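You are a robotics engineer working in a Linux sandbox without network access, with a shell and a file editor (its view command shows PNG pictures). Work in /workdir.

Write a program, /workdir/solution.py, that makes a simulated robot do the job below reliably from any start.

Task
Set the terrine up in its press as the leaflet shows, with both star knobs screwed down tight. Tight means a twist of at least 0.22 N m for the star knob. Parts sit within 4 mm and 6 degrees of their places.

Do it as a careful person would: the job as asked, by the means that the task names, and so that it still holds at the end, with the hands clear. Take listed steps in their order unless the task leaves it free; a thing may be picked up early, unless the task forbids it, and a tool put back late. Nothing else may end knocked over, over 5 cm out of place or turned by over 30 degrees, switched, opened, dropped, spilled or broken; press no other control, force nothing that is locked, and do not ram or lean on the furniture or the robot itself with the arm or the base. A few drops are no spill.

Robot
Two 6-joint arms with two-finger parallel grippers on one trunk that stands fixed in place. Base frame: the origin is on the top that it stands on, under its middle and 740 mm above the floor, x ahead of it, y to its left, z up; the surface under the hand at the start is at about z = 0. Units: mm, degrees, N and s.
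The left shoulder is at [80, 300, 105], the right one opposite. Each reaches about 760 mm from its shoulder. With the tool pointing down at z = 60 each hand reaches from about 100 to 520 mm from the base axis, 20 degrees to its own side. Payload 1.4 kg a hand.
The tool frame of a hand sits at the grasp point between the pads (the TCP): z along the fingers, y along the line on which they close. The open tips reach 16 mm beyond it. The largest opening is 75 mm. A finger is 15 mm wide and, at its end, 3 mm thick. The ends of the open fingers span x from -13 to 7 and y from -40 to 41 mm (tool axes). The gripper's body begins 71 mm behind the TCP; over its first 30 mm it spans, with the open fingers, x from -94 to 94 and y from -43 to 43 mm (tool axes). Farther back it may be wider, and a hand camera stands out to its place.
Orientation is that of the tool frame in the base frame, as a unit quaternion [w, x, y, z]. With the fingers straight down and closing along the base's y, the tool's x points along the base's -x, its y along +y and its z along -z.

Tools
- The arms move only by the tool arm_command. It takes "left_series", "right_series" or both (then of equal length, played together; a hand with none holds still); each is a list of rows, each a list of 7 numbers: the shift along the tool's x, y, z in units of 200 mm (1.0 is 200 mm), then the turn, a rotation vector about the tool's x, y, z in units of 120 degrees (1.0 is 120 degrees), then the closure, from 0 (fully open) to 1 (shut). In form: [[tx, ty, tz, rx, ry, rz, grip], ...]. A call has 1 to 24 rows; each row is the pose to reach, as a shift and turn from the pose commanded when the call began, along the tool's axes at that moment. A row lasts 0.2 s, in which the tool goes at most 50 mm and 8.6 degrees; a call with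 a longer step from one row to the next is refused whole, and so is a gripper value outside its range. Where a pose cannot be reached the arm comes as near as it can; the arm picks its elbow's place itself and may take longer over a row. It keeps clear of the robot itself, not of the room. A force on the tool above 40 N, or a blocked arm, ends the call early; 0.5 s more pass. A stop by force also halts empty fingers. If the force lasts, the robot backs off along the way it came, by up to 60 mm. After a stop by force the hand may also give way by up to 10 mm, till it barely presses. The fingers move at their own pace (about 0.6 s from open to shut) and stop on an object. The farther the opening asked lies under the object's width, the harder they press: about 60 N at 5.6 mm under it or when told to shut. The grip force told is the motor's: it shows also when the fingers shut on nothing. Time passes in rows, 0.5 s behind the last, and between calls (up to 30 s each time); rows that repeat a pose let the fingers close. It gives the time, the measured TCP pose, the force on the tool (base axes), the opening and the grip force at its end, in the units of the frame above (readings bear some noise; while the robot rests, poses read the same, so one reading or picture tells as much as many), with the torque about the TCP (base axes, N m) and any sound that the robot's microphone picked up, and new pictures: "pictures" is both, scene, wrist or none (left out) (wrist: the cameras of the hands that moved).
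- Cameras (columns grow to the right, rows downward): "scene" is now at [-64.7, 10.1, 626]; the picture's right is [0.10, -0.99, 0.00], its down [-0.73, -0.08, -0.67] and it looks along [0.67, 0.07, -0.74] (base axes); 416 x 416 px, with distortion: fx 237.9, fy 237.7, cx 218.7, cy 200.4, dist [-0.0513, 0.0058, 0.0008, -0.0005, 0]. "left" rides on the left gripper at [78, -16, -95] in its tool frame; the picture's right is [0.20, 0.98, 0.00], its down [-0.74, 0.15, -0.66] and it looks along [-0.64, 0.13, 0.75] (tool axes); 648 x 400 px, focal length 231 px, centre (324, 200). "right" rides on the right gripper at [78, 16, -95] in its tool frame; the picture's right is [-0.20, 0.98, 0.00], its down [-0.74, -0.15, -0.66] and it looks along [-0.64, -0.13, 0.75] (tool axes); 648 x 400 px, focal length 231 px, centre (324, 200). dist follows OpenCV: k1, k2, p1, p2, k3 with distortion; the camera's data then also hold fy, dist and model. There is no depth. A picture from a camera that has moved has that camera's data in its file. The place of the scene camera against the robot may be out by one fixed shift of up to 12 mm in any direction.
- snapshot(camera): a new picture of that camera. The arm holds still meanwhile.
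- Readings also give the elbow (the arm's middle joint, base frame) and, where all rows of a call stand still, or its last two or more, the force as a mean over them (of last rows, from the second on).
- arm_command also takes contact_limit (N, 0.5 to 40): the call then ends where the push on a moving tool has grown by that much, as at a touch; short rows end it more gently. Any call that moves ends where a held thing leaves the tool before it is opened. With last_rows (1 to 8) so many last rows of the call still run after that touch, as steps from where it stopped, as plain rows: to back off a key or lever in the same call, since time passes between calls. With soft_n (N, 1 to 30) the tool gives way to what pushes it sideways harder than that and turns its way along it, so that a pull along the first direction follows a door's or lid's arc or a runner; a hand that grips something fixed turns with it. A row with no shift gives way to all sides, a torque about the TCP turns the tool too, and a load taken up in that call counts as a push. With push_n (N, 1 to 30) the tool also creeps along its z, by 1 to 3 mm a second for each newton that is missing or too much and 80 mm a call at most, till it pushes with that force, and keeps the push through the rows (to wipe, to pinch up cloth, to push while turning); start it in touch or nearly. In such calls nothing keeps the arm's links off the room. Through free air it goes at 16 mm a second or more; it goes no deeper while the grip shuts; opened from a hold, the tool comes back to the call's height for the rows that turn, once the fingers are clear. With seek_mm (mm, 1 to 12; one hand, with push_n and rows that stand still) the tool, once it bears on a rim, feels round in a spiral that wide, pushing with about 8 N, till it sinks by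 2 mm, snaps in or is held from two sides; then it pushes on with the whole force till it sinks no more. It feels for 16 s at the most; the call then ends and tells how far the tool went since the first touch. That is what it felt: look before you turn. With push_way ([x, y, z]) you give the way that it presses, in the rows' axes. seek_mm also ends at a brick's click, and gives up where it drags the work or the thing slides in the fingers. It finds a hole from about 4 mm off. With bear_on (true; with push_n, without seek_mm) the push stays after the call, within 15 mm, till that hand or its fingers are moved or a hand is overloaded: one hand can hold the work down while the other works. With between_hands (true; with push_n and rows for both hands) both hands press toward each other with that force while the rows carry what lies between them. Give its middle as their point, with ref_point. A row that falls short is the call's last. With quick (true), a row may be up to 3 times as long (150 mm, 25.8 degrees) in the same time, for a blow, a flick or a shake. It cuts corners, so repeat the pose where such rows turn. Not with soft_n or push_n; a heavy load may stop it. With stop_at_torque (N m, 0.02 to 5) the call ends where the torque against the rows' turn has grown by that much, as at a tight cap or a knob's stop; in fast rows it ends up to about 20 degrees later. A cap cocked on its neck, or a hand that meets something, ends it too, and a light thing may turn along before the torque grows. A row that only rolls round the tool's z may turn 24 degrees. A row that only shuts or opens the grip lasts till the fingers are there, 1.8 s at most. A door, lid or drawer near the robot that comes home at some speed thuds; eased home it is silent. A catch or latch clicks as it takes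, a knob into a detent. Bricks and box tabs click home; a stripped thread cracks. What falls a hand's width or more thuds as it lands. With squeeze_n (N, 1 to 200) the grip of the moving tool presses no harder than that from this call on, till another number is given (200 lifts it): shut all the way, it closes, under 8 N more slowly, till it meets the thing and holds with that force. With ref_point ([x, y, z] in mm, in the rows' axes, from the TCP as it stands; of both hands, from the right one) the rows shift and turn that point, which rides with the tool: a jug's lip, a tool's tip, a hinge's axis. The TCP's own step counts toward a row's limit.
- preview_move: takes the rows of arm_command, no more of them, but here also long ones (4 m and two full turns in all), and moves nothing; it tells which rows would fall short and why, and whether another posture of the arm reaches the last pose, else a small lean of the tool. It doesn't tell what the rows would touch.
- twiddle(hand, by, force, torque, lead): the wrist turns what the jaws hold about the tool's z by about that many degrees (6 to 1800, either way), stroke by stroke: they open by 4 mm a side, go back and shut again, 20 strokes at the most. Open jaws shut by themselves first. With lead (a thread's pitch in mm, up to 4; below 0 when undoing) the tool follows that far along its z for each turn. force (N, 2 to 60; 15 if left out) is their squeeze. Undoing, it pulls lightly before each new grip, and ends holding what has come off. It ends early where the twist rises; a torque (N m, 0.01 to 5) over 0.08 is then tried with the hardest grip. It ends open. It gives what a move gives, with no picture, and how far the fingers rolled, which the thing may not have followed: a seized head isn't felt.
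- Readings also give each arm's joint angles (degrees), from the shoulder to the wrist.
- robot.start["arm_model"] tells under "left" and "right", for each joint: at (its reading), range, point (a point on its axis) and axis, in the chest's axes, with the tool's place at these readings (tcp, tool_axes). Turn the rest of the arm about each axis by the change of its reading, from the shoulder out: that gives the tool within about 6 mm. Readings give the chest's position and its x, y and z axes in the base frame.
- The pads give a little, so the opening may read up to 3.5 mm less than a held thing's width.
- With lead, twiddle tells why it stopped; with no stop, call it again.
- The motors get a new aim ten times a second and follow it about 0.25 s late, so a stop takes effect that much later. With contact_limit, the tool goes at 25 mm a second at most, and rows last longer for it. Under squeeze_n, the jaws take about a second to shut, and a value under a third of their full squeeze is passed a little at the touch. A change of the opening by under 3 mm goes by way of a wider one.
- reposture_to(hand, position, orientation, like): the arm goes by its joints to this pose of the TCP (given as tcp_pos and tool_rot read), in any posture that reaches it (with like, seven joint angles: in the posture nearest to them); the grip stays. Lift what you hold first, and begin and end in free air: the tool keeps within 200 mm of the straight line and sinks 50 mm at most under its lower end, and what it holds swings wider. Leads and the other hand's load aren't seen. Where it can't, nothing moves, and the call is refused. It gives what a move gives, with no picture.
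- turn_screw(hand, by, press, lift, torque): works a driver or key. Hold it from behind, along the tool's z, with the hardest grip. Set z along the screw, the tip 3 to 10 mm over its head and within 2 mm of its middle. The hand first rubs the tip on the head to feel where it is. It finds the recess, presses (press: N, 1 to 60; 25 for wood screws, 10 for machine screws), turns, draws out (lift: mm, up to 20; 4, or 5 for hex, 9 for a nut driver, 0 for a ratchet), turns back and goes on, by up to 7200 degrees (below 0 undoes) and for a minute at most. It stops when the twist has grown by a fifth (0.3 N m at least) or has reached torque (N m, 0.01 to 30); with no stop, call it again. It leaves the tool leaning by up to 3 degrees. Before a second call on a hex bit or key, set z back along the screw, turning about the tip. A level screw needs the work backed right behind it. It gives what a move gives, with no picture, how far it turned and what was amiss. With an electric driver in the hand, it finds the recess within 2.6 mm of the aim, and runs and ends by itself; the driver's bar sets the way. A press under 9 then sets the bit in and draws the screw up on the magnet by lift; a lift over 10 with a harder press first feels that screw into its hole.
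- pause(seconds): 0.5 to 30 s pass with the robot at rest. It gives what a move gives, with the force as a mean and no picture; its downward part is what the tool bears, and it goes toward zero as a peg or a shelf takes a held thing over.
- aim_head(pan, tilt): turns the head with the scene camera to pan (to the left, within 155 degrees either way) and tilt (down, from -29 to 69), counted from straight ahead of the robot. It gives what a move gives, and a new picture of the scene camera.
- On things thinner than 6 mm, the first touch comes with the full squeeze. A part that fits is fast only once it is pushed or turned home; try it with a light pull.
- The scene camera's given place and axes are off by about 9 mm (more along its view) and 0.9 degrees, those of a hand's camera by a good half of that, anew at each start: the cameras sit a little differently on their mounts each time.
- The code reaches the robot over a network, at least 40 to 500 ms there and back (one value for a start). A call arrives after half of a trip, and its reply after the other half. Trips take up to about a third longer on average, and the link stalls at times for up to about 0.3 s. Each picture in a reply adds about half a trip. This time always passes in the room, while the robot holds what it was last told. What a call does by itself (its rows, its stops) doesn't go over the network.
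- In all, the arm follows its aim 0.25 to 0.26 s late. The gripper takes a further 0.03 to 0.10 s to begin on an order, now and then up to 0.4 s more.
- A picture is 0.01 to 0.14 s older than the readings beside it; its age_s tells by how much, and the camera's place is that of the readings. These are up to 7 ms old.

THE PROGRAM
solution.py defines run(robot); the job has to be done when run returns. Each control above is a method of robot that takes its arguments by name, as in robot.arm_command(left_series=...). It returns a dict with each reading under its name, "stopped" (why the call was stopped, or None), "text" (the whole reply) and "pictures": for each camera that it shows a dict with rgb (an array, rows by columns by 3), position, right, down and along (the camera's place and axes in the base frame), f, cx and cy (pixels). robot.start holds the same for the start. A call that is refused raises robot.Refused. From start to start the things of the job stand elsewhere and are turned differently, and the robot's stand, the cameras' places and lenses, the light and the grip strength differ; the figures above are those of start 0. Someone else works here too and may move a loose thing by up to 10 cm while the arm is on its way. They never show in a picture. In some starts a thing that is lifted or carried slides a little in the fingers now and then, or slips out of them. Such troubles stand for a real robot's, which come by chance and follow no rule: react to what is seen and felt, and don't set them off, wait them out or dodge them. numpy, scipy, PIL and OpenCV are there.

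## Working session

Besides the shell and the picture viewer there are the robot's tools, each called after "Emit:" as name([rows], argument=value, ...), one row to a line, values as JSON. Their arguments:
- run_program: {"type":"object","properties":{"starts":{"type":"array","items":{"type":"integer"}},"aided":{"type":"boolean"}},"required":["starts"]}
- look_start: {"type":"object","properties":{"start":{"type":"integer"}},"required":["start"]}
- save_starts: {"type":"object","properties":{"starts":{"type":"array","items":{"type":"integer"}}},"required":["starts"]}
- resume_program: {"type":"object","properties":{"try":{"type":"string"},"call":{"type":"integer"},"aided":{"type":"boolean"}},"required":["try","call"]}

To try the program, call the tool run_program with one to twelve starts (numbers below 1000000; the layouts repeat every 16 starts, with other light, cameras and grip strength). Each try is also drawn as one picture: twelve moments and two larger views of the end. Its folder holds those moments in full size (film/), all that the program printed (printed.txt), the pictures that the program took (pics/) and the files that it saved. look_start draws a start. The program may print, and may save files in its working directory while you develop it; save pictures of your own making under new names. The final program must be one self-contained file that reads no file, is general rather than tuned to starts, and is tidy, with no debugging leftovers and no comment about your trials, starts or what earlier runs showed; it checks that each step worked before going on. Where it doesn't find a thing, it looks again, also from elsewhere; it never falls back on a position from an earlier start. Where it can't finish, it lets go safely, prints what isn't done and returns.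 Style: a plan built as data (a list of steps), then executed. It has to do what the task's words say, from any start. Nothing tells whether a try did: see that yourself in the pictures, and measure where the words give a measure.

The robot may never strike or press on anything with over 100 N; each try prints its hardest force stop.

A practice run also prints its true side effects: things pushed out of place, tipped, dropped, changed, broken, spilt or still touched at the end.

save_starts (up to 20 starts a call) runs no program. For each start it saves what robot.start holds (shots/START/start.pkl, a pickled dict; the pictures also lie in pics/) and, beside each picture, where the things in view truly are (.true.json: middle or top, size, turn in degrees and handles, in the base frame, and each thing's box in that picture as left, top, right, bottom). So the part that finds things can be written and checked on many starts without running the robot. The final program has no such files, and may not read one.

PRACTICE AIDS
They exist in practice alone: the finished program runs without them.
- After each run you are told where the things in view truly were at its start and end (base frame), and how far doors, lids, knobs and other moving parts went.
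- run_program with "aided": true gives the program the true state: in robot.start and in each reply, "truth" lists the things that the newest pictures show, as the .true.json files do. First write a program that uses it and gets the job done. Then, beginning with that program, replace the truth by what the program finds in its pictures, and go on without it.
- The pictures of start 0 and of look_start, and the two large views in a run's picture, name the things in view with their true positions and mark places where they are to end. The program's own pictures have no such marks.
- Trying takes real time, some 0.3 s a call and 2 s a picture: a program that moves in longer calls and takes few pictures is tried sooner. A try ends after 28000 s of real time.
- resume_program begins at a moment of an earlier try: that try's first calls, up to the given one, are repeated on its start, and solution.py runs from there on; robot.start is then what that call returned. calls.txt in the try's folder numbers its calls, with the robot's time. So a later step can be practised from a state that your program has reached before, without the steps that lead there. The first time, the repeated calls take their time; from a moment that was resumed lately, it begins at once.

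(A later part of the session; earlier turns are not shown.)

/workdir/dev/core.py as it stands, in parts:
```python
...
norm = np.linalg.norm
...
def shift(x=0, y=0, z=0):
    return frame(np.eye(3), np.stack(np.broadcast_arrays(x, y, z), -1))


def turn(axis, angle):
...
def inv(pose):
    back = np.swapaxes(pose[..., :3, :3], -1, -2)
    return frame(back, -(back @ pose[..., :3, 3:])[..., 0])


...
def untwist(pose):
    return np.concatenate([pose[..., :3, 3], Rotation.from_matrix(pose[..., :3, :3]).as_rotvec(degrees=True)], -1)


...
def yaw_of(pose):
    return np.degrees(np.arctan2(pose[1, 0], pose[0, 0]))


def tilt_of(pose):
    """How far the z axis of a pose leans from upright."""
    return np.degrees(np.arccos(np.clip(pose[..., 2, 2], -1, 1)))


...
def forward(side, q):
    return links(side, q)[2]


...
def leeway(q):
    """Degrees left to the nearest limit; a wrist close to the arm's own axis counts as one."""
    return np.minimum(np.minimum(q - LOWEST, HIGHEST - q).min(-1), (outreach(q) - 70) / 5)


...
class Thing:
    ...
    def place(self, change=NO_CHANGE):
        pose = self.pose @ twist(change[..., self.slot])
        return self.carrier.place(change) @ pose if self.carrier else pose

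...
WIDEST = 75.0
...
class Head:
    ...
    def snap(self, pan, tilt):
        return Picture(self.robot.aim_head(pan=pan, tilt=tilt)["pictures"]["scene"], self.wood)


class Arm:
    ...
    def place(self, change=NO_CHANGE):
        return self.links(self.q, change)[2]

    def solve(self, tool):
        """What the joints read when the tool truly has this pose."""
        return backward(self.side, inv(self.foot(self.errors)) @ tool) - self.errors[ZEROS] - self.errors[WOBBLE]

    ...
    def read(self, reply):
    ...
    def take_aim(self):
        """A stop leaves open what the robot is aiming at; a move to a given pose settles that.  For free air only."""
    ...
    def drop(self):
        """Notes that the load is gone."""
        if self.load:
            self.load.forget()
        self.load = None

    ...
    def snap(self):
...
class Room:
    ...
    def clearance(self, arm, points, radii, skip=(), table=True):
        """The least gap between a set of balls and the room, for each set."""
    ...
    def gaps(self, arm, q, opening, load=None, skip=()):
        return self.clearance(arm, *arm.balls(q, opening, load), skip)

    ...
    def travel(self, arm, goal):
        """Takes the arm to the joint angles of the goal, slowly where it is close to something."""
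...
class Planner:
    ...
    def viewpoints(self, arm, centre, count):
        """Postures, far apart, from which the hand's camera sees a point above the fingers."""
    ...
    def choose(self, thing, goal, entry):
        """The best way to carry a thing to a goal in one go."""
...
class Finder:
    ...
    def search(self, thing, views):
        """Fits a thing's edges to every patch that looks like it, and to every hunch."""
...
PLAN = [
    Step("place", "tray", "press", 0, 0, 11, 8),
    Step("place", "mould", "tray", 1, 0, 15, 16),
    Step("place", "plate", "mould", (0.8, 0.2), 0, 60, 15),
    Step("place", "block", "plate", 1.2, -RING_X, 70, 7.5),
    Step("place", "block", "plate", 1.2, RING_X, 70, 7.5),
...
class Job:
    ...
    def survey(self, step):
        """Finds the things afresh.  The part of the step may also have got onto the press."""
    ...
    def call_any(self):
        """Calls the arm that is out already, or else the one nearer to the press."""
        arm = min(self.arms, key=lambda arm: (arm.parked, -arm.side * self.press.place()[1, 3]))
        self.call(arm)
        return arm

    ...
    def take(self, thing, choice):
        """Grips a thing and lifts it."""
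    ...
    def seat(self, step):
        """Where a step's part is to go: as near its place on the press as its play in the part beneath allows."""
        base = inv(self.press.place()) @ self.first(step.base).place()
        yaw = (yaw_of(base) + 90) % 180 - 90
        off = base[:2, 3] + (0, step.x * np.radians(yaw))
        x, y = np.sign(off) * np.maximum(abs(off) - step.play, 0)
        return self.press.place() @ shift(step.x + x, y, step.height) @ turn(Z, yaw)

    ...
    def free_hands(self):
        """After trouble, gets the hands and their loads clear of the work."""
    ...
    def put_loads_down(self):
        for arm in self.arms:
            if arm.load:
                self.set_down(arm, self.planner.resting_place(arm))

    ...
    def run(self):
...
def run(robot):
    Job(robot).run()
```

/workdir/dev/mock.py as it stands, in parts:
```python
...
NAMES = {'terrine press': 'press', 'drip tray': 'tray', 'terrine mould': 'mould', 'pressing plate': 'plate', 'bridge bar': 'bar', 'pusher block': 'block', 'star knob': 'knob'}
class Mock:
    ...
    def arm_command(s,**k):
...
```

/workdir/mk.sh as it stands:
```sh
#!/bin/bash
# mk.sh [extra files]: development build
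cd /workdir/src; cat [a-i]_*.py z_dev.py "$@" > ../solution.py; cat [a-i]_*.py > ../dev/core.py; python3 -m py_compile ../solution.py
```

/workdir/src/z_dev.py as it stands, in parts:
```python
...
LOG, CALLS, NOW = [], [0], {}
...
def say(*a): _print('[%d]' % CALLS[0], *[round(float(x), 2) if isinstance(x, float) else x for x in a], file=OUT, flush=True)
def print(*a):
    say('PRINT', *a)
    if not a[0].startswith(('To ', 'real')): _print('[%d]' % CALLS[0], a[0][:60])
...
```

```bash
cd /workdir && cat dev/drops.py | head -30; for d in runs/01[4-9]* runs/02[0-2]*; do grep -hE "To (place|fasten)" $d/say.txt $d/printed.txt 2>/dev/null | grep -E "slipped|left the tool|slid" | sed -E "s/^\[[0-9]+\] (PRINT )?//" | cut -c1-75 | sort -u | sed "s#^#${d#runs/} #"; done
```

```text
from ov import *
import re
for d in sorted(sum([glob.glob('/workdir/runs/%s*/'%a) for a in sys.argv[1:]],[])):
    txt=open(d+'say.txt').read() if os.path.exists(d+'say.txt') else ''
    ns=[int(m[1]) for m in re.finditer(r'\[(\d+)\] +REPLY: stopped[^\n]*left the tool',txt)]
    if not ns: continue
    L=pickle.load(open(d+'log.pkl','rb'))
    for n in ns:
        i=next(i for i,e in enumerate(L) if e['kind']=='move' and e['n']==n);e=L[i]
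        prev=[x for x in L[:i] if x['kind']=='move' and x['h']==e['h']]
        k=max(j for j,x in enumerate(prev) if not x['load']);g=prev[k];held=next((x["load"] for x in prev[k+1:]),("?",np.eye(4)))
        P=[x for x in L[:i] if x['kind']=='obs' and x['thing']=='press'][-1]['place']
        s=SIDES[e['h']];a=(forward(s,g['q'])@held[1])[:3,3];b=(forward(s,e['q'])@held[1])[:3,3]
        print(d.split('/')[-2],n,held[0],e['who'][-2:],'calls since grip',n-g['n'],'moved %.0f'%norm((b-a)[:2]),'height %.0f'%(b-a)[2],'on press',put(inv(P),b[None])[0][:2].round(),'from',put(inv(P),a[None])[0][:2].round(),re.search(r'\[%d\] +REPLY: stopped in (row \d+)'%n,txt)[1])
        t=[x for x in L[i:] if x['kind'] in('obs','scene') and x.get('truth')]
        NM={'bar':'bridge bar','plate':'pressing plate','tray':'drip tray','mould':'terrine mould'}
        u=next((u for x in t for u in x['truth'] if u['name']==NM.get(held[0])),None)
        path=(forward(s,e['aims'])@held[1])[:,:3,3];path=put(inv(P),path).round().astype(int)
        if u: print('      landed',put(inv(P),np.array([u['centre']]))[0].round(),'tilt',u['tilt'],'path',' '.join('%d,%d,%d'%tuple(p) for p in path[1:13:2]))
018_start48 To place the plate: the left arm stopped: stopped in row 1 (right hand): th
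018_start48 To place the plate: the part has slipped out of the fingers.
018_start48 To place the plate: the right arm stopped: stopped in row 10 (right hand): 
018_start48 To place the plate: the right arm stopped: stopped in row 7 (right hand): t
018_start50 To place the bar: the right arm stopped: stopped in row 11 (right hand): th
018_start53 To place the plate: the right arm stopped: stopped in row 11 (right hand): 
018_start53 To place the plate: the right arm stopped: stopped in row 9 (right hand): t
018_start59 To place the tray: the left arm stopped: stopped in row 8 (left hand): the 
020_start60 To place the mould: the left arm stopped: stopped in row 11 (left hand): th
020_start62 To place the bar: the right arm stopped: stopped in row 10 (right hand): th
020_start65 To place the plate: the plate has slid in the fingers.
020_start68 To place the bar: the right arm stopped: stopped in row 12 (right hand): th
020_start70 To place the bar: the bar has slid in the fingers.
020_start71 To place the bar: the left arm stopped: stopped in row 4 (left hand): the h
021_start72 To place the bar: the bar has slid in the fingers.
021_start72 To place the tray: the left arm stopped: stopped in row 9 (left hand): the 
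021_start75 To fasten the knob: the right arm stopped: stopped in row 11 (right hand): 
021_start75 To place the bar: the right arm stopped: stopped in row 12 (right hand): th
021_start75 To place the bar: the right arm stopped: stopped in row 9 (right hand): the
021_start86 To fasten the knob: the left arm stopped: stopped in row 13 (left hand): th
022_start90 To place the tray: the left arm stopped: stopped in row 9 (left hand): the 
```

```bash
cd /workdir && for s in 75 86; do echo == $s; grep -nE "PRINT|ADOPT knob|obs (left|right|head) knob" runs/021_start$s/say.txt | awk '/To fasten/{f=1} f' | cut -c1-200 | head -14; done; ./py dev/drops.py 021 2>&1 | cut -c1-200 | grep knob
```

```text
== 75
400:[342] PRINT To fasten the knob: the right arm stopped: stopped in row 11 (right hand): the held thing left the tool; the commanded pose is now the measured one.
404:[350] ADOPT knob 1.27 (array([463.7, -83.9,   0. ]), 158, 0) 1.57[464 -84   0] 1.54[463 -84   0] 1.36[460 -85   0] 0.88[  74 -218    0] 0.87[  74 -218    0]
405:[350]    obs head knob OK s0.79 l49 [-0.1 -0.1  0.  -0.  -0.  -0.2] at [463.9 -83.9  11.9] err [ 4.9  0.1 -0.1] yaw 8.0 tilt 0
406:[350]    obs head knob OK s0.78 l57 [-0.1 -0.   0.  -0.  -0.  -0.3] at [464.  -83.9  11.9] err [ 5.   0.1 -0.1] yaw 7.7 tilt 0
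407:[350]    obs head knob OK s0.68 l48 [-0.   0.  -0.  -0.  -0.  -0.2] at [464.  -84.   11.9] err [ 5.   0.  -0.1] yaw 7.5 tilt 0
409:[354]    obs right knob OK s0.78 l257 [ 1.3 -0.8 -0.4  0.1 -0.1 -6.6] wide s0.80 at [463.9 -83.4  11.9] err [ 4.9  0.6 -0.1] yaw 0.9 tilt 0
410:[356]    obs right knob OK s0.79 l299 [-0.7 -0.3  0.5 -0.1  0.1 -0.6] wide s0.79 at [464.1 -83.1  11.9] err [ 5.1  0.9 -0.1] yaw 0.3 tilt 0
412:[361]    obs right knob* OK s0.77 l223 [ 1.5 -0.7  1.7 -0.2 -0.4  0.2] wide s0.78 wide s0.78 wide s0.78 at [462.  -82.8  35.3] err [6.  1.2 1.3] yaw 1.2 tilt 1
414:[363]    obs right knob* OK s0.83 l224 [ 0.2  0.4  0.2  0.3  0.2 -0.2] wide s0.83 wide s0.83 at [325.2  59.6 155.1] err [3.2 2.6 0.1] yaw 1.4 tilt 1
417:[365]    obs right knob* OK s0.82 l227 [ 0.1  0.2  0.1  0.1  0.1 -0.1] wide s0.83 wide s0.83 at [323.6  60.4 149.5] err [2.6 2.4 0.5] yaw 1.1 tilt 0
428:[378]    obs right knob OK s0.76 l307 [-0.2 -0.5 -0.8  0.3 -0.   0. ] wide s0.77 at [324.   60.4 141.1] err [3.  0.4 0.1] yaw 0.4 tilt 0
431:[380]    obs right knob OK s0.82 l283 [-0.9 -2.3 -0.6 -0.   0.1 -0.6] wide s0.82 at [324.3  60.3 140.8] err [ 3.3  0.3 -0.2] yaw -0.0 tilt 0
433:[382]    obs right knob OK s0.81 l299 [ 0.5  0.3 -0.2 -0.   0.1 -0. ] wide s0.82 at [324.3  60.4 140.8] err [ 3.3  0.4 -0.2] yaw -0.1 tilt 0
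501:[453] PRINT The terrine is in its press and both knobs are tight.
== 86
444:[399] PRINT To fasten the knob: the left arm stopped: stopped in row 13 (left hand): the held thing left the tool; the commanded pose is now the measured one.
446:[406]    obs left knob OK s0.66 l240 [-1.  -0.8 -1.  -0.8 -1.8 -1.1] wide s0.74 at [392.5 255.4 132.9] err [ 7.5 -6.6 -1.1] yaw 3.0 tilt 0
448:[408]    obs left knob OK s0.70 l188 [-0.  -0.1  0.5  0.4 -0.1 -0.1] wide s0.75 at [392.6 255.5 133.3] err [ 7.6 -6.5 -0.7] yaw 2.9 tilt 0
452:[410]    obs left knob OK s0.67 l245 [ 0.5 -0.9 -1.2 -0.  -0.3 -0.7] wide s0.75 at [392.7 255.7 133. ] err [ 7.7 -6.3 -1. ] yaw 2.1 tilt 0
454:[412]    obs left knob OK s0.70 l256 [-0.6 -0.5 -0.4  0.1  0.2 -0.6] wide s0.76 at [392.9 255.8 132.7] err [ 7.9 -6.2 -1.3] yaw 1.5 tilt 0
469:[429] PRINT The terrine is in its press and both knobs are tight.
470:[429] PRINT real 2162 cpu 77
021_start75 342 knob ['insert', 'travel'] calls since grip 3 moved 140 height 150 on press [ 39. -61.] from [ -77. -138.] row 11
```

```bash
cd /workdir && cat > src/y_stress2.txt <<'E'


# ---- stress: knobs and blocks are dropped in passing before the plan begins
FULL = list(PLAN); PLAN[:] = PLAN[:5]
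def truths(s, kind):
    out = {}
    for e in [e for e in LOG if e['kind'] == 'scene'][-3:]:
        for t in e['truth'] or []:
            if NAMES.get(t['name']) == kind: out[tuple(t['centre'])] = t
    return list(out.values())
def toss(s, step, rng):
    s.survey(step)
    T = truths(s, step.kind); say('STRESS state', step.kind, [(t['centre'], t['tilt']) for t in T])
    good = [th for th in s.things if th.kind == step.kind and th.found and any(t['tilt'] < 10 and norm(th.place()[:2, 3] - t['centre'][:2]) < 30 for t in T)]
    if step.kind == 'knob':
        for th in [th for th in s.things if th.kind == 'knob' and th not in good]: s.things.remove(th)
    if not good: return False
    if not s.calibrated: s.call_any()
    choice, thing = min(((s.planner.choose(th, s.seat(step), step.entry), th) for th in good), key=lambda p: p[0].cost + rng.uniform(0, 15))
    if not choice.arm: return False
    s.take(thing, choice); arm = choice.arm
    for k in range(20000):
        here = thing.place(); h = rng.uniform(50, 150)
        pose = shift(*(here[:2, 3] + rng.normal(size=2) * (50 + k / 30)), h) @ turn(Z, yaw_of(here) + rng.normal() * 20) @ turn(X, rng.normal() * 5) @ turn(Y, rng.normal() * 5)
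        a = rng.uniform(0, 6.28); way = np.array([np.cos(a), np.sin(a)]); path = shift(*(way[:, None] * np.linspace(-75, 75, 7))) @ pose
        q = arm.solve(path @ inv(thing.pose)); low = np.array([[*(pose[:2, 3] + way * 30), 15]])
        if leeway(q).min() > 5 and s.room.gaps(arm, q, WIDEST, thing).min() > 20 and 170 < pose[0, 3] < 480 and abs(pose[1, 3]) < 380 and s.room.clearance(arm, low, np.zeros(1), [thing], table=False) > 44: break
    else: say('STRESS none'); s.put_loads_down(); return True
    s.room.travel(arm, q[0])
    rows = untwist(inv(forward(arm.side, arm.aim)) @ forward(arm.side, q[1:] + arm.aim - q[0])) / np.repeat([200, 120], 3)
    rows = np.c_[rows, [1, 1, 0.2, 0.2, 0.2, 0.2]].tolist(); say('STRESS drop', step.kind, pose[:3, 3], 'tilt', tilt_of(pose))
    r = arm.robot.arm_command(**{arm.name + '_series': rows + rows[-1:]}); arm.read(r)
    arm.aim = arm.q if r['stopped'] else q[-1] + arm.aim - q[0]; arm.opening = arm.opened = 60; arm.adrift = True; arm.drop(); s.finder.troubled.add(step.kind)
    arm.take_aim()
    return True
_further, _co = Job.further_views, Job.carry_out
def carry_out(s, step):
    if step is PLAN[0]:
        rng = np.random.default_rng(int(s.arms[0].q.sum() * 1e4) % 99991); Job.further_views = lambda s: iter(())
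        for st, n in ((FULL[6], 5), (FULL[3], 3)):
            for i in range(n):
                try:
                    if not toss(s, st, rng): break
                except Trouble as t: say('STRESS trouble', t); s.free_hands(); s.put_loads_down()
            s.survey(st); T = truths(s, st.kind); say('STRESS end', st.kind, [(t['centre'], t['tilt']) for t in T])
            if st.kind == 'knob':
                for th in [th for th in s.things if th.kind == 'knob']:
                    if not (th.found and any(t['tilt'] < 10 and norm(th.place()[:2, 3] - t['centre'][:2]) < 30 for t in T)): s.things.remove(th)
                arm = s.call_any()
                for t in T:
                    if t['tilt'] > 10:
                        for q in s.planner.viewpoints(arm, np.array(t['centre']), 2):
                            with suppress(Trouble): s.room.travel(arm, q); arm.snap(); say('STRESS view', t['centre'], t['tilt'])
        Job.further_views = _further
    return _co(s, step)
Job.carry_out = carry_out
E
./mk.sh y_stress2.txt && cat > /tmp/sm.py <<'E'
# dry run of the stress hack on the mock
from mock import *
import core
src=open('/workdir/src/y_stress2.txt').read()
g=vars(core);g.update(LOG=[],NAMES=NAMES,say=print)
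exec(src,g)
def truths(s,kind): return [dict(centre=th.place()[:3,3].round(),tilt=0) for th in s.things if th.kind==kind]
g['truths']=truths
for i in (0,3):
    r=Mock(i);j=r.job=Job(r);j.i=i
    j.run();print('calls',r.calls)
E
cp /tmp/sm.py dev/t7.py; ./py dev/t7.py 2>&1 | cut -c1-160 | tail -22
```

```text
STRESS state knob []
STRESS end knob []
STRESS state block [(array([ 465., -233.,    0.]), 0), (array([ 399., -230.,    0.]), 0)]
block r 11/18 | STRESS drop block [ 397.2 -282.1  111. ] tilt 8.642203698725723
STRESS state block [(array([ 465., -233.,    0.]), 0), (array([ 465., -233.,    0.]), 0)]
block r 9/18 | STRESS drop block [ 410.8 -245.1  107.4] tilt 1.7392344723324742
STRESS state block [(array([ 465., -233.,    0.]), 0), (array([ 465., -233.,    0.]), 0)]
block r 9/18 | STRESS drop block [ 415.4 -244.5   98.4] tilt 5.408528090848681
STRESS end block [(array([ 465., -233.,    0.]), 0), (array([ 465., -233.,    0.]), 0)]
tray l 18/12 | mould l 30/18 | plate r 23/24 | block r 11/18 | block r 13/18 | The terrine is in its press and both knobs are tight.
calls 116
STRESS state knob []
STRESS end knob []
STRESS state block [(array([ 353., -265.,    0.]), 0), (array([265.,   5.,   0.]), 0)]
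block r 15/24 | STRESS drop block [268.5 -17.9  55. ] tilt 2.18329462784021
STRESS state block [(array([ 353., -265.,    0.]), 0), (array([ 353., -265.,    0.]), 0)]
block r 12/24 | STRESS drop block [ 336.3 -363.    87.6] tilt 4.334501069307446
STRESS state block [(array([ 353., -265.,    0.]), 0), (array([ 353., -265.,    0.]), 0)]
block r 12/24 | STRESS drop block [ 298.7 -313.    74.8] tilt 11.410113602022125
STRESS end block [(array([ 353., -265.,    0.]), 0), (array([ 353., -265.,    0.]), 0)]
tray l 18/12 | mould l 33/18 | plate r 43/48 | block r 20/30 | block r 32/42 | The terrine is in its press and both knobs are tight.
calls 129
```

```bash
cd /workdir && python3 - <<'E'
p='src/y_stress2.txt';s=open(p).read()
s=s.replace("FULL = list(PLAN); PLAN[:] = PLAN[:5]\n","FULL = list(PLAN); _run = Job.run\ndef run5(s):\n    PLAN[:] = FULL[:5]\n    try: _run(s)\n    finally: PLAN[:] = FULL\nJob.run = run5\n")
open(p,'w').write(s)
E
./mk.sh y_stress2.txt && ./py dev/t7.py 2>&1 | cut -c1-130 | tail -22; timeout 400 ./py dev/smoke.py 2>&1 | tail -5 | cut -c1-200
```

```text
tray l 18/12 | mould l 30/18 | plate r 23/24 | block r 11/18 | block r 13/18 | The terrine is in its press and both knobs are tigh
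calls 156
STRESS state knob [(array([ 218., -110.,    0.]), 0), (array([ 270., -205.,    0.]), 0)]
knob r 33/42 | STRESS drop knob [ 273.4 -227.7   55. ] tilt 2.18329462784021
STRESS state knob [(array([ 218., -110.,    0.]), 0), (array([ 218., -110.,    0.]), 0)]
knob r 31/42 | STRESS drop knob [220.  -32.2 103.1] tilt 1.5237847736910386
STRESS state knob [(array([ 218., -110.,    0.]), 0), (array([ 218., -110.,    0.]), 0)]
knob r 31/42 | STRESS drop knob [272.9 -84.   82.4] tilt 4.778033003705542
STRESS state knob [(array([ 218., -110.,    0.]), 0), (array([ 218., -110.,    0.]), 0)]
knob r 31/42 | STRESS drop knob [177.1 -55.2 103.8] tilt 11.226062304926117
STRESS state knob [(array([ 218., -110.,    0.]), 0), (array([ 218., -110.,    0.]), 0)]
knob r 31/42 | STRESS drop knob [208.4 -59.2 139.3] tilt 10.730987365102111
STRESS end knob [(array([ 218., -110.,    0.]), 0), (array([ 218., -110.,    0.]), 0)]
STRESS state block [(array([ 353., -265.,    0.]), 0), (array([265.,   5.,   0.]), 0)]
block r 12/24 | STRESS drop block [269.  -26.2 123. ] tilt 3.725830406684486
STRESS state block [(array([ 353., -265.,    0.]), 0), (array([ 353., -265.,    0.]), 0)]
block r 12/24 | STRESS drop block [ 297.8 -250.3  132.9] tilt 2.458710812140738
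STRESS state block [(array([ 353., -265.,    0.]), 0), (array([ 353., -265.,    0.]), 0)]
block r 12/24 | STRESS drop block [ 383.4 -187.9   87.6] tilt 8.393544251967201
STRESS end block [(array([ 353., -265.,    0.]), 0), (array([ 353., -265.,    0.]), 0)]
tray l 18/12 | mould l 33/18 | plate r 43/48 | block r 20/30 | block r 32/42 | The terrine is in its press and both knobs are tigh
calls 169
    self.lose(self.press)
    ~~~~~~~~~^^^^^^^^^^^^
  File "/workdir/solution.py", line 1577, in lose
    raise Trouble(f"the {thing.kind} {why}")
sol.Trouble: the press is not where it was thought to be
```

Emit:
run_program(starts=[48,49,50,52,53,55,56,57,58,60,61,62], aided=true)

```text
start 48: the program ran to its end; ended at 653 s after 285 calls; force stops 0; side effects: none; picture: runs/024_start48/film.png
truly, at the start (base frame, mm): terrine press middle [380.0, 17.0, 67.0], turned -2.0 degrees; drip tray middle [287.0, 258.0, 10.0], turned 164.0 degrees; terrine mould middle [557.0, 241.0, 30.0], turned -169.0 degrees; pressing plate middle [565.0, -399.0, 18.0], turned 59.0 degrees; bridge bar middle [553.0, -83.0, 6.0], turned -92.0 degrees; pusher block middle [465.0, -233.0, 20.0], turned -140.0 degrees; pusher block middle [399.0, -230.0, 20.0], turned 143.0 degrees; star knob middle [405.0, -93.0, 12.0], turned -155.0 degrees; star knob middle [290.0, -199.0, 12.0], turned -136.0 degrees; tart shell middle [357.0, -487.0, 12.0], turned 124.0 degrees; salmon cone middle [463.0, -518.0, 49.0], turned 90.0 degrees; tart shell middle [277.0, -487.0, 12.0], turned 90.0 degrees; avocado cone middle [527.0, -518.0, 49.0], turned 90.0 degrees; pastry tray middle [317.0, -527.0, 6.0], turned -90.0 degrees; cone stand middle [495.0, -550.0, 15.0], turned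 -90.0 degrees; tart shell middle [357.0, -567.0, 12.0], turned 141.0 degrees
truly, at the end (base frame, mm): terrine press middle [380.0, 17.0, 67.0], turned -2.0 degrees; drip tray middle [381.0, 17.0, 21.0], turned 178.0 degrees; terrine mould middle [379.0, 16.0, 45.0], turned 177.0 degrees; pressing plate middle [379.0, 17.0, 78.0], turned 178.0 degrees; bridge bar middle [553.0, -83.0, 6.0], turned -92.0 degrees; pusher block middle [427.0, 17.0, 90.0], turned -170.0 degrees; pusher block middle [330.0, 19.0, 90.0], turned -175.0 degrees; star knob middle [356.0, -54.0, 19.0], turned -125.0 degrees; star knob middle [333.0, -230.0, 16.0], turned 129.0 degrees
[285] The terrine is in its press and both knobs are tight.

start 49: the program ran to its end; ended at 906 s after 307 calls; force stops 0; side effects: none; picture: runs/024_start49/film.png
truly, at the start (base frame, mm): terrine press middle [459.0, -220.0, 67.0], turned -70.0 degrees; drip tray middle [173.0, -28.0, 10.0], turned -48.0 degrees; terrine mould middle [559.0, 82.0, 30.0], turned 171.0 degrees; pressing plate middle [571.0, -526.0, 18.0], turned -172.0 degrees; bridge bar middle [315.0, -229.0, 6.0], turned -86.0 degrees; pusher block middle [205.0, -267.0, 20.0], turned -112.0 degrees; pusher block middle [390.0, -556.0, 20.0], turned 131.0 degrees; star knob middle [368.0, -435.0, 12.0], turned 162.0 degrees; star knob middle [285.0, -566.0, 12.0], turned -60.0 degrees; tart shell middle [277.0, -687.0, 12.0], turned 90.0 degrees; pump spout middle [405.0, 452.0, 36.0], turned -90.0 degrees; pastry tray middle [317.0, -727.0, 6.0], turned -90.0 degrees; tart shell middle [277.0, -767.0, 12.0], turned 107.0 degrees; tart shell middle [357.0, -687.0, 12.0], turned 124.0 degrees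; drying block middle [405.0, 530.0, 10.0], turned -90.0 degrees; salmon cone middle [463.0, -718.0, 49.0], turned 90.0 degrees
truly, at the end (base frame, mm): terrine press middle [459.0, -220.0, 67.0], turned -70.0 degrees; drip tray middle [459.0, -221.0, 21.0], turned 110.0 degrees; terrine mould middle [459.0, -219.0, 45.0], turned -69.0 degrees; pressing plate middle [458.0, -219.0, 78.0], turned 111.0 degrees; bridge bar middle [315.0, -229.0, 6.0], turned -86.0 degrees; pusher block middle [476.0, -263.0, 90.0], turned -147.0 degrees; pusher block middle [441.0, -173.0, 90.0], turned -102.0 degrees; star knob middle [422.0, -349.0, 12.0], turned 38.0 degrees; star knob middle [387.0, -222.0, 12.0], turned 2.0 degrees
[307] The terrine is in its press and both knobs are tight.

start 50: the program crashed; ended at 2667 s after 801 calls; force stops 0; side effects: tp plate is still touched; picture: runs/024_start50/film.png
truly, at the start (base frame, mm): terrine press middle [365.0, 39.0, 67.0], turned -95.0 degrees; drip tray middle [256.0, 421.0, 10.0], turned 109.0 degrees; terrine mould middle [410.0, 237.0, 30.0], turned -3.0 degrees; pressing plate middle [551.0, -223.0, 18.0], turned 6.0 degrees; bridge bar middle [172.0, 99.0, 6.0], turned 59.0 degrees; pusher block middle [451.0, -135.0, 20.0], turned 77.0 degrees; pusher block middle [314.0, -217.0, 20.0], turned -86.0 degrees; star knob middle [499.0, 23.0, 12.0], turned -34.0 degrees; star knob middle [273.0, -160.0, 12.0], turned -144.0 degrees; tart shell middle [357.0, -387.0, 12.0], turned 124.0 degrees; salmon cone middle [463.0, -418.0, 49.0], turned 90.0 degrees; tart shell middle [277.0, -387.0, 12.0], turned 90.0 degrees; pastry tray middle [317.0, -427.0, 6.0], turned -90.0 degrees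; salmon cone middle [463.0, -482.0, 49.0], turned 90.0 degrees; tart shell middle [357.0, -467.0, 12.0], turned 141.0 degrees; cone stand middle [495.0, -450.0, 15.0], turned -90.0 degrees
truly, at the end (base frame, mm): terrine press middle [365.0, 39.0, 67.0], turned -95.0 degrees; drip tray middle [366.0, 40.0, 21.0], turned -96.0 degrees; terrine mould middle [367.0, 39.0, 45.0], turned 84.0 degrees; pressing plate middle [550.0, -224.0, 42.0], turned 6.0 degrees; bridge bar middle [172.0, 99.0, 6.0], turned 59.0 degrees; pusher block middle [429.0, -145.0, 13.0], turned 69.0 degrees; star knob middle [411.0, -286.0, 12.0], turned -81.0 degrees; avocado cone middle [527.0, -418.0, 49.0], turned 90.0 degrees; cone stand middle [495.0, -450.0, 15.0], turned -90.0 degrees; tart shell middle [357.0, -387.0, 12.0], turned 124.0 degrees; salmon cone middle [463.0, -482.0, 49.0], turned 90.0 degrees; pastry tray middle [317.0, -427.0, 6.0], turned -90.0 degrees; tart shell middle [357.0, -467.0, 12.0], turned 141.0 degrees; tart shell middle [277.0, -387.0, 12.0], turned 90.0 degrees; terrine press leaflet middle [660.0, 111.0, 133.0], turned -88.0 degrees; tart shell middle [277.0, -467.0, 12.0], turned 107.0 degrees
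too long

start 52: the program ran to its end; ended at 850 s after 374 calls; force stops 0; side effects: none; picture: runs/024_start52/film.png
truly, at the start (base frame, mm): terrine press middle [393.0, -66.0, 67.0], turned -91.0 degrees; drip tray middle [380.0, 241.0, 10.0], turned 95.0 degrees; terrine mould middle [648.0, 221.0, 30.0], turned -77.0 degrees; pressing plate middle [562.0, -437.0, 18.0], turned 131.0 degrees; bridge bar middle [186.0, -124.0, 6.0], turned 49.0 degrees; pusher block middle [345.0, -372.0, 20.0], turned -35.0 degrees; pusher block middle [251.0, -301.0, 20.0], turned 34.0 degrees; star knob middle [375.0, -271.0, 12.0], turned -27.0 degrees; star knob middle [468.0, -321.0, 12.0], turned -49.0 degrees; tart shell middle [357.0, -537.0, 12.0], turned 124.0 degrees; salmon cone middle [463.0, -568.0, 49.0], turned 90.0 degrees; tart shell middle [277.0, -537.0, 12.0], turned 90.0 degrees; avocado cone middle [527.0, -568.0, 49.0], turned 90.0 degrees; pastry tray middle [317.0, -577.0, 6.0], turned -90.0 degrees; pump spout middle [405.0, 602.0, 36.0], turned -90.0 degrees; cone stand middle [495.0, -600.0, 15.0], turned -90.0 degrees
truly, at the end (base frame, mm): terrine press middle [393.0, -66.0, 67.0], turned -91.0 degrees; drip tray middle [392.0, -66.0, 21.0], turned 89.0 degrees; terrine mould middle [391.0, -66.0, 45.0], turned -90.0 degrees; pressing plate middle [390.0, -65.0, 78.0], turned -90.0 degrees; bridge bar middle [186.0, -124.0, 6.0], turned 49.0 degrees; pusher block middle [389.0, -113.0, 90.0], turned 100.0 degrees; pusher block middle [390.0, -17.0, 90.0], turned -133.0 degrees; star knob middle [557.0, -320.0, 12.0], turned -96.0 degrees; star knob middle [479.0, -381.0, 12.0], turned -132.0 degrees
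[374] The terrine is in its press and both knobs are tight.

start 53: the program ran to its end; ended at 672 s after 281 calls; force stops 0; side effects: none; picture: runs/024_start53/film.png
truly, at the start (base frame, mm): terrine press middle [297.0, -34.0, 67.0], turned -171.0 degrees; drip tray middle [472.0, 339.0, 10.0], turned -90.0 degrees; terrine mould middle [600.0, 422.0, 30.0], turned 68.0 degrees; pressing plate middle [599.0, -249.0, 18.0], turned -55.0 degrees; bridge bar middle [211.0, 220.0, 6.0], turned 84.0 degrees; pusher block middle [408.0, 97.0, 20.0], turned -130.0 degrees; pusher block middle [456.0, 81.0, 20.0], turned -79.0 degrees; star knob middle [507.0, 157.0, 12.0], turned 29.0 degrees; star knob middle [351.0, -176.0, 12.0], turned -3.0 degrees; salmon cone middle [463.0, -368.0, 49.0], turned 90.0 degrees; tart shell middle [357.0, -337.0, 12.0], turned 124.0 degrees; avocado cone middle [527.0, -368.0, 49.0], turned 90.0 degrees; salmon cone middle [463.0, -432.0, 49.0], turned 90.0 degrees; pastry tray middle [317.0, -377.0, 6.0], turned -90.0 degrees; tart shell middle [277.0, -337.0, 12.0], turned 90.0 degrees; tart shell middle [357.0, -417.0, 12.0], turned 141.0 degrees
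truly, at the end (base frame, mm): terrine press middle [297.0, -34.0, 67.0], turned -171.0 degrees; drip tray middle [297.0, -34.0, 21.0], turned 9.0 degrees; terrine mould middle [297.0, -33.0, 45.0], turned 9.0 degrees; pressing plate middle [297.0, -33.0, 78.0], turned 9.0 degrees; bridge bar middle [211.0, 220.0, 6.0], turned 84.0 degrees; pusher block middle [345.0, -25.0, 90.0], turned -137.0 degrees; pusher block middle [250.0, -41.0, 90.0], turned -175.0 degrees; star knob middle [519.0, 65.0, 16.0], turned 24.0 degrees; star knob middle [268.0, -120.0, 16.0], turned 119.0 degrees
[281] The terrine is in its press and both knobs are tight.

start 55: the program ran to its end; ended at 749 s after 347 calls; force stops 0; side effects: none; picture: runs/024_start55/film.png
truly, at the start (base frame, mm): terrine press middle [458.0, 21.0, 67.0], turned 90.0 degrees; drip tray middle [305.0, 319.0, 10.0], turned 152.0 degrees; terrine mould middle [494.0, 326.0, 30.0], turned -64.0 degrees; pressing plate middle [449.0, -224.0, 18.0], turned -76.0 degrees; bridge bar middle [264.0, 11.0, 6.0], turned 90.0 degrees; pusher block middle [345.0, 3.0, 20.0], turned -41.0 degrees; pusher block middle [290.0, -263.0, 20.0], turned 35.0 degrees; star knob middle [345.0, 82.0, 12.0], turned -4.0 degrees; star knob middle [184.0, -98.0, 12.0], turned -113.0 degrees; tart shell middle [357.0, -387.0, 12.0], turned 124.0 degrees; salmon cone middle [463.0, -418.0, 49.0], turned 90.0 degrees; tart shell middle [277.0, -387.0, 12.0], turned 90.0 degrees; pastry tray middle [317.0, -427.0, 6.0], turned -90.0 degrees; salmon cone middle [463.0, -482.0, 49.0], turned 90.0 degrees; tart shell middle [357.0, -467.0, 12.0], turned 141.0 degrees; cone stand middle [495.0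, -450.0, 15.0], turned -90.0 degrees
truly, at the end (base frame, mm): terrine press middle [458.0, 21.0, 67.0], turned 90.0 degrees; drip tray middle [459.0, 20.0, 21.0], turned 90.0 degrees; terrine mould middle [458.0, 21.0, 45.0], turned -90.0 degrees; pressing plate middle [458.0, 20.0, 78.0], turned -90.0 degrees; bridge bar middle [264.0, 11.0, 6.0], turned 90.0 degrees; pusher block middle [142.0, 155.0, 13.0], turned 108.0 degrees; pusher block middle [457.0, -28.0, 90.0], turned -96.0 degrees; star knob middle [299.0, 50.0, 18.0], turned 46.0 degrees; star knob middle [301.0, -108.0, 12.0], turned 79.0 degrees
[347] The hands could not be parked.
[347] Not done: place the block.

start 56: the program ran to its end; ended at 1063 s after 443 calls; force stops 0; side effects: none; picture: runs/024_start56/film.png
truly, at the start (base frame, mm): terrine press middle [403.0, 102.0, 67.0], turned 163.0 degrees; drip tray middle [264.0, 340.0, 10.0], turned 165.0 degrees; terrine mould middle [579.0, 355.0, 30.0], turned 167.0 degrees; pressing plate middle [465.0, -287.0, 18.0], turned -95.0 degrees; bridge bar middle [203.0, -53.0, 6.0], turned -95.0 degrees; pusher block middle [380.0, -125.0, 20.0], turned 6.0 degrees; pusher block middle [382.0, -226.0, 20.0], turned 88.0 degrees; star knob middle [173.0, -238.0, 12.0], turned 75.0 degrees; star knob middle [597.0, -257.0, 12.0], turned 16.0 degrees; tart shell middle [357.0, -387.0, 12.0], turned 124.0 degrees; salmon cone middle [463.0, -418.0, 49.0], turned 90.0 degrees; tart shell middle [277.0, -387.0, 12.0], turned 90.0 degrees; pastry tray middle [317.0, -427.0, 6.0], turned -90.0 degrees; salmon cone middle [463.0, -482.0, 49.0], turned 90.0 degrees; tart shell middle [357.0, -467.0, 12.0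], turned 141.0 degrees; cone stand middle [495.0, -450.0, 15.0], turned -90.0 degrees
truly, at the end (base frame, mm): terrine press middle [403.0, 102.0, 67.0], turned 163.0 degrees; drip tray middle [403.0, 102.0, 21.0], turned 163.0 degrees; terrine mould middle [402.0, 102.0, 45.0], turned 162.0 degrees; pressing plate middle [402.0, 101.0, 78.0], turned -17.0 degrees; bridge bar middle [203.0, -53.0, 6.0], turned -95.0 degrees; pusher block middle [356.0, 115.0, 90.0], turned -43.0 degrees; pusher block middle [448.0, 87.0, 90.0], turned -179.0 degrees; star knob middle [202.0, -164.0, 24.0], turned 101.0 degrees; star knob middle [279.0, -185.0, 12.0], turned -85.0 degrees
[443] The terrine is in its press and both knobs are tight.

start 57: the program ran to its end; ended at 1023 s after 462 calls; force stops 0; side effects: none; picture: runs/024_start57/film.png
truly, at the start (base frame, mm): terrine press middle [313.0, 117.0, 67.0], turned -88.0 degrees; drip tray middle [232.0, 411.0, 10.0], turned -1.0 degrees; terrine mould middle [421.0, 465.0, 30.0], turned 97.0 degrees; pressing plate middle [398.0, -177.0, 18.0], turned -91.0 degrees; bridge bar middle [127.0, 98.0, 6.0], turned -67.0 degrees; pusher block middle [336.0, -85.0, 20.0], turned 135.0 degrees; pusher block middle [153.0, -232.0, 20.0], turned 118.0 degrees; star knob middle [74.0, -89.0, 12.0], turned 32.0 degrees; star knob middle [258.0, -140.0, 12.0], turned 58.0 degrees; avocado cone middle [427.0, -368.0, 49.0], turned 90.0 degrees; salmon cone middle [363.0, -368.0, 49.0], turned 90.0 degrees; cone stand middle [395.0, -400.0, 15.0], turned -90.0 degrees; avocado cone middle [427.0, -432.0, 49.0], turned 90.0 degrees; salmon cone middle [363.0, -432.0, 49.0], turned 90.0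 degrees; tart shell middle [257.0, -337.0, 12.0], turned 124.0 degrees; tart shell middle [257.0, -417.0, 12.0], turned 141.0 degrees
truly, at the end (base frame, mm): terrine press middle [313.0, 117.0, 67.0], turned -88.0 degrees; drip tray middle [312.0, 117.0, 21.0], turned -88.0 degrees; terrine mould middle [310.0, 116.0, 45.0], turned -88.0 degrees; pressing plate middle [309.0, 118.0, 78.0], turned -88.0 degrees; bridge bar middle [127.0, 98.0, 6.0], turned -67.0 degrees; pusher block middle [311.0, 70.0, 90.0], turned -1.0 degrees; pusher block middle [307.0, 166.0, 90.0], turned 87.0 degrees; star knob middle [12.0, -101.0, 12.0], turned 116.0 degrees; star knob middle [192.0, -112.0, 12.0], turned 61.0 degrees; tart shell middle [177.0, -417.0, 12.0], turned 107.0 degrees; tart shell middle [177.0, -337.0, 12.0], turned 90.0 degrees
[462] The terrine is in its press and both knobs are tight.

start 58: the program ran to its end; ended at 930 s after 409 calls; force stops 0; side effects: none; picture: runs/024_start58/film.png
truly, at the start (base frame, mm): terrine press middle [295.0, -148.0, 67.0], turned -162.0 degrees; drip tray middle [384.0, 273.0, 10.0], turned -101.0 degrees; terrine mould middle [504.0, 262.0, 30.0], turned -99.0 degrees; pressing plate middle [510.0, -348.0, 18.0], turned -84.0 degrees; bridge bar middle [258.0, 196.0, 6.0], turned -91.0 degrees; pusher block middle [499.0, -124.0, 20.0], turned 0.0 degrees; pusher block middle [350.0, -300.0, 20.0], turned 78.0 degrees; star knob middle [296.0, -328.0, 12.0], turned 100.0 degrees; star knob middle [433.0, 60.0, 12.0], turned 167.0 degrees; tart shell middle [357.0, -487.0, 12.0], turned 124.0 degrees; salmon cone middle [463.0, -518.0, 49.0], turned 90.0 degrees; tart shell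 middle [277.0, -487.0, 12.0], turned 90.0 degrees; avocado cone middle [527.0, -518.0, 49.0], turned 90.0 degrees; pastry tray middle [317.0, -527.0, 6.0], turned -90.0 degrees; cone stand middle [495.0, -550.0, 15.0], turned -90.0 degrees; tart shell middle [357.0, -567.0, 12.0], turned 141.0 degrees
truly, at the end (base frame, mm): terrine press middle [295.0, -148.0, 67.0], turned -162.0 degrees; drip tray middle [296.0, -150.0, 21.0], turned 18.0 degrees; terrine mould middle [296.0, -151.0, 45.0], turned -162.0 degrees; pressing plate middle [296.0, -152.0, 78.0], turned 18.0 degrees; bridge bar middle [258.0, 196.0, 6.0], turned -91.0 degrees; pusher block middle [251.0, -167.0, 90.0], turned 124.0 degrees; pusher block middle [341.0, -136.0, 90.0], turned 60.0 degrees; star knob middle [366.0, -519.0, 32.0], turned -55.0 degrees; star knob middle [438.0, 53.0, 12.0], turned 93.0 degrees
[409] The terrine is in its press and both knobs are tight.

start 60: the program ran to its end; ended at 1130 s after 438 calls; force stops 0; side effects: none; picture: runs/024_start60/film.png
truly, at the start (base frame, mm): terrine press middle [404.0, 83.0, 67.0], turned -92.0 degrees; drip tray middle [228.0, 351.0, 10.0], turned 132.0 degrees; terrine mould middle [531.0, 273.0, 30.0], turned 93.0 degrees; pressing plate middle [492.0, -226.0, 18.0], turned 95.0 degrees; bridge bar middle [294.0, 86.0, 6.0], turned -87.0 degrees; pusher block middle [427.0, -137.0, 20.0], turned 171.0 degrees; pusher block middle [231.0, -92.0, 20.0], turned -70.0 degrees; star knob middle [157.0, 109.0, 12.0], turned 148.0 degrees; star knob middle [201.0, -200.0, 12.0], turned -172.0 degrees; tart shell middle [357.0, -387.0, 12.0], turned 124.0 degrees; salmon cone middle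 [463.0, -418.0, 49.0], turned 90.0 degrees; tart shell middle [277.0, -387.0, 12.0], turned 90.0 degrees; pastry tray middle [317.0, -427.0, 6.0], turned -90.0 degrees; salmon cone middle [463.0, -482.0, 49.0], turned 90.0 degrees; tart shell middle [357.0, -467.0, 12.0], turned 141.0 degrees; cone stand middle [495.0, -450.0, 15.0], turned -90.0 degrees
truly, at the end (base frame, mm): terrine press middle [404.0, 83.0, 67.0], turned -92.0 degrees; drip tray middle [405.0, 81.0, 21.0], turned 87.0 degrees; terrine mould middle [403.0, 80.0, 45.0], turned -93.0 degrees; pressing plate middle [402.0, 80.0, 78.0], turned 87.0 degrees; bridge bar middle [294.0, 86.0, 6.0], turned -87.0 degrees; pusher block middle [436.0, -78.0, 13.0], turned -30.0 degrees; pusher block middle [399.0, 33.0, 90.0], turned 25.0 degrees; star knob middle [206.0, 109.0, 20.0], turned 101.0 degrees; star knob middle [269.0, -277.0, 16.0], turned -54.0 degrees
[438] Not done: place the block.

start 61: the program ran to its end; ended at 953 s after 403 calls; force stops 0; side effects: none; picture: runs/024_start61/film.png
truly, at the start (base frame, mm): terrine press middle [383.0, -185.0, 67.0], turned -99.0 degrees; drip tray middle [210.0, 97.0, 10.0], turned 139.0 degrees; terrine mould middle [563.0, 175.0, 30.0], turned -87.0 degrees; pressing plate middle [468.0, -436.0, 18.0], turned 173.0 degrees; bridge bar middle [254.0, -149.0, 6.0], turned -88.0 degrees; pusher block middle [502.0, -331.0, 20.0], turned -109.0 degrees; pusher block middle [491.0, -165.0, 20.0], turned 14.0 degrees; star knob middle [157.0, -109.0, 12.0], turned -172.0 degrees; star knob middle [278.0, -438.0, 12.0], turned 72.0 degrees; pump spout middle [405.0, 552.0, 36.0], turned -90.0 degrees;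 terrine press leaflet middle [680.0, -147.0, 133.0], turned -91.0 degrees; tart shell middle [357.0, -587.0, 12.0], turned 124.0 degrees; tart shell middle [277.0, -587.0, 12.0], turned 90.0 degrees; salmon cone middle [463.0, -618.0, 49.0], turned 90.0 degrees; drying block middle [405.0, 630.0, 10.0], turned -90.0 degrees; avocado cone middle [527.0, -618.0, 49.0], turned 90.0 degrees
truly, at the end (base frame, mm): terrine press middle [383.0, -185.0, 67.0], turned -99.0 degrees; drip tray middle [382.0, -186.0, 21.0], turned 81.0 degrees; terrine mould middle [383.0, -188.0, 45.0], turned -99.0 degrees; pressing plate middle [383.0, -186.0, 78.0], turned -99.0 degrees; bridge bar middle [254.0, -149.0, 6.0], turned -88.0 degrees; pusher block middle [391.0, -139.0, 90.0], turned 33.0 degrees; pusher block middle [375.0, -234.0, 90.0], turned 109.0 degrees; star knob middle [199.0, -147.0, 12.0], turned -177.0 degrees; star knob middle [266.0, -295.0, 12.0], turned 8.0 degrees
[403] The terrine is in its press and both knobs are tight.

start 62: the program ran to its end; ended at 938 s after 392 calls; force stops 0; side effects: none; picture: runs/024_start62/film.png
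truly, at the start (base frame, mm): terrine press middle [313.0, 103.0, 67.0], turned -3.0 degrees; drip tray middle [235.0, 288.0, 10.0], turned 43.0 degrees; terrine mould middle [491.0, 343.0, 30.0], turned 61.0 degrees; pressing plate middle [375.0, -86.0, 18.0], turned -6.0 degrees; bridge bar middle [167.0, -191.0, 6.0], turned -92.0 degrees; pusher block middle [394.0, -177.0, 20.0], turned -48.0 degrees; pusher block middle [225.0, -134.0, 20.0], turned 114.0 degrees; star knob middle [237.0, -235.0, 12.0], turned 145.0 degrees; star knob middle [437.0, -301.0, 12.0], turned 97.0 degrees; salmon cone middle [413.0, -468.0, 49.0], turned 90.0 degrees; avocado cone middle [477.0, -468.0, 49.0], turned 90.0 degrees; tart shell middle [307.0, -437.0, 12.0], turned 124.0 degrees; cone stand middle [445.0, -500.0, 15.0], turned -90.0 degrees; salmon cone middle [413.0, -532.0, 49.0], turned 90.0 degrees; pastry tray middle [267.0, -477.0, 6.0], turned -90.0 degrees; avocado cone middle [477.0, -532.0, 49.0], turned 90.0 degrees
truly, at the end (base frame, mm): terrine press middle [313.0, 103.0, 67.0], turned -3.0 degrees; drip tray middle [313.0, 102.0, 21.0], turned -3.0 degrees; terrine mould middle [314.0, 104.0, 45.0], turned -3.0 degrees; pressing plate middle [314.0, 105.0, 78.0], turned -3.0 degrees; bridge bar middle [167.0, -191.0, 6.0], turned -92.0 degrees; pusher block middle [361.0, 102.0, 90.0], turned 1.0 degrees; pusher block middle [265.0, 108.0, 90.0], turned -127.0 degrees; star knob middle [452.0, -178.0, 12.0], turned 85.0 degrees; star knob middle [492.0, -230.0, 12.0], turned -14.0 degrees; tart shell middle [227.0, -517.0, 12.0], turned 107.0 degrees; tart shell middle [227.0, -437.0, 12.0], turned 90.0 degrees
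[392] The terrine is in its press and both knobs are tight.
```

```bash
cd /workdir; for s in 48 49 50 52 53 55 56 57 58 60 61 62; do echo "== $s: $(grep -E 'STRESS (drop|state|end)' runs/024_start$s/say.txt | python3 -c "
import sys,re
o=[]
for l in sys.stdin:
    if 'drop' in l: m=re.search(r'drop (\w+) \[ *\S+ +\S+ +(\S+?) *\]',l);o.append('%s@%d'%(m[1][0],float(m[2])))
    else: o.append('('+','.join(re.findall(r'\], (\d+)\)',l))+')')
print(' '.join(o))")"; done
```

```text
== 48: (0,0) k@56 (0,0) k@96 (160,0) k@117 (160,49) (160,49) (0,0) b@98 (90,0) b@125 (90,0) b@61 (90,0)
== 49: (0,0) k@140 (0,0) k@65 (0,2) k@130 (180,2) k@60 (180,0) k@119 (180,0) (0,0) b@149 (0,180) b@98 (90,180) (90,180)
== 50: (0,0) k@57 (0,180) k@108 (90,180) (90,180) (0,0) b@125 (0,90) b@88 (90,90) (90,90)
== 52: (0,0) k@89 (180,0) k@77 (180,165) (180,165) (0,0) b@120 (0,90) b@74 (90,90) (90,90)
== 53: (0,0) k@79 (0,49) (0,49) (0,49) (0,0) b@124 (90,0) b@118 (90,90) (90,90)
== 55: (0,0) k@83 (162,0) k@132 (162,0) k@93 (162,180) (162,180) (0,0) b@93 (0,90) b@80 (90,90) (90,90)
== 56: (0,0) k@67 (0,180) k@71 (180,180) (180,180) (0,0) b@132 (90,0) b@127 (90,90) (90,90)
== 57: (0,0) k@139 (180,0) k@102 (180,0) (180,0) (0,0) b@73 (0,90) (0,90) b@64 (90,90)
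== 58: (0,0) (0,0) k@138 (180,0) k@57 (180,180) (180,180) (0,0) b@131 (0,90) b@121 (90,90) (90,90)
== 60: (0,0) k@83 (0,0) (0,0) k@86 (0,49) k@76 (90,49) (90,49) (0,0) b@64 (90,0) b@71 (90,90) (90,90)
== 61: (0,0) (0,0) k@55 (180,0) k@122 (180,0) k@57 (180,0) k@76 (180,2) (0,0) b@102 (90,0) b@99 (90,180) (90,180)
== 62: (0,0) k@60 (0,0) k@112 (0,0) k@133 (0,180) k@139 (180,180) (180,180) (0,0) b@57 (0,90) b@96 (90,90) (90,90)
```

```bash
cd /workdir && for s in 48 49 50 52 53 55 56 57 58 60 61 62; do echo "== $s"; grep -E "PRINT To|STRESS trouble|PRINT real" runs/024_start$s/say.txt | sed -E 's/PRINT To place //; s/is not where it was thought to be/LOST/' | cut -c1-100 | tr '\n' ' ' | cut -c1-1000; echo; done
```

```text
== 48
[285] PRINT real 982 cpu 120 

== 49
[307] PRINT real 1218 cpu 142 

== 50
[152] the tray: the left arm stopped: stopped in row 24 (left hand): the held thing left the tool; t [179] the tray: the tray LOST. [259] the tray: the tray LOST. [311] the tray: no tray is to be seen. [362] the tray: the tray LOST. [429] the tray: the tray cannot be brought to its place from where it seems to be. [476] the tray: the tray LOST. [529] the tray: no tray is to be seen. [600] the tray: the tray cannot be brought to its place from where it seems to be. [738] the mould: the mould has slid in the fingers. [801] PRINT real 3825 cpu 1027 

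== 52
[217] the block: the block LOST. [228] the block: the block LOST. [328] the block: the block does not go in. [374] PRINT real 1293 cpu 139 

== 53
[52] STRESS trouble the knob LOST [281] PRINT real 998 cpu 106 

== 55
[237] the block: the block LOST. [276] the block: the block is not seen to sit well. [298] the block: the left arm stopped: out of reach. [302] the block: the left arm stopped: out of reach. [306] the block: the left arm stopped: out of reach. [310] the block: the left arm stopped: out of reach. [314] the block: the left arm stopped: out of reach. [317] the block: the left arm stopped: out of reach. [320] the block: the left arm stopped: out of reach. [323] the block: the left arm stopped: out of reach. [326] the block: the left arm stopped: out of reach. [329] the block: the left arm stopped: out of reach. [347] PRINT real 1096 cpu 142 

== 56
[235] the plate: the plate does not go in. [283] the block: the block LOST. [397] the block: the block does not go in. [443] PRINT real 1550 cpu 150 

== 57
[100] STRESS trouble the block LOST [280] the block: the block does not go in. [382] the block: the block does not go in. [422] the block: the block is not seen to sit well. [462] PRINT real 1586 cpu 146 

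== 58
[21] STRESS trouble the knob LOST [278] the block: the block does not go in. [366] the block: the block does not go in. [409] PRINT real 1365 cpu 126 

== 60
[53] STRESS trouble the knob LOST [305] the block: the block does not go in. [346] the block: the block cannot be brought to its place from where it seems to be. [354] the block: the block cannot be brought to its place from where it seems to be. [371] the block: the block cannot be brought to its place from where it seems to be. [378] the block: the block cannot be brought to its place from where it seems to be. [383] the block: the block cannot be brought to its place from where it seems to be. [399] the block: the block cannot be brought to its place from where it seems to be. [407] the block: the block cannot be brought to its place from where it seems to be. [412] the block: the block cannot be brought to its place from where it seems to be. [428] the block: the block cannot be brought to its place from where it seems to be. [436] the block: the block cannot be brought to its place from where it seems to be. [438] PRINT real 1633 cpu 255 

== 61
[19] STRESS trouble the knob LOST [227] the mould: the right arm stopped: stopped in row 8 (right hand): the held thing left the tool; [273] the plate: the plate has slid in the fingers. [403] PRINT real 1432 cpu 167 

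== 62
[231] the block: the block LOST. [243] the block: the block LOST. [263] the block: the block LOST. [347] the block: the block does not go in. [392] PRINT real 1395 cpu 172 
```

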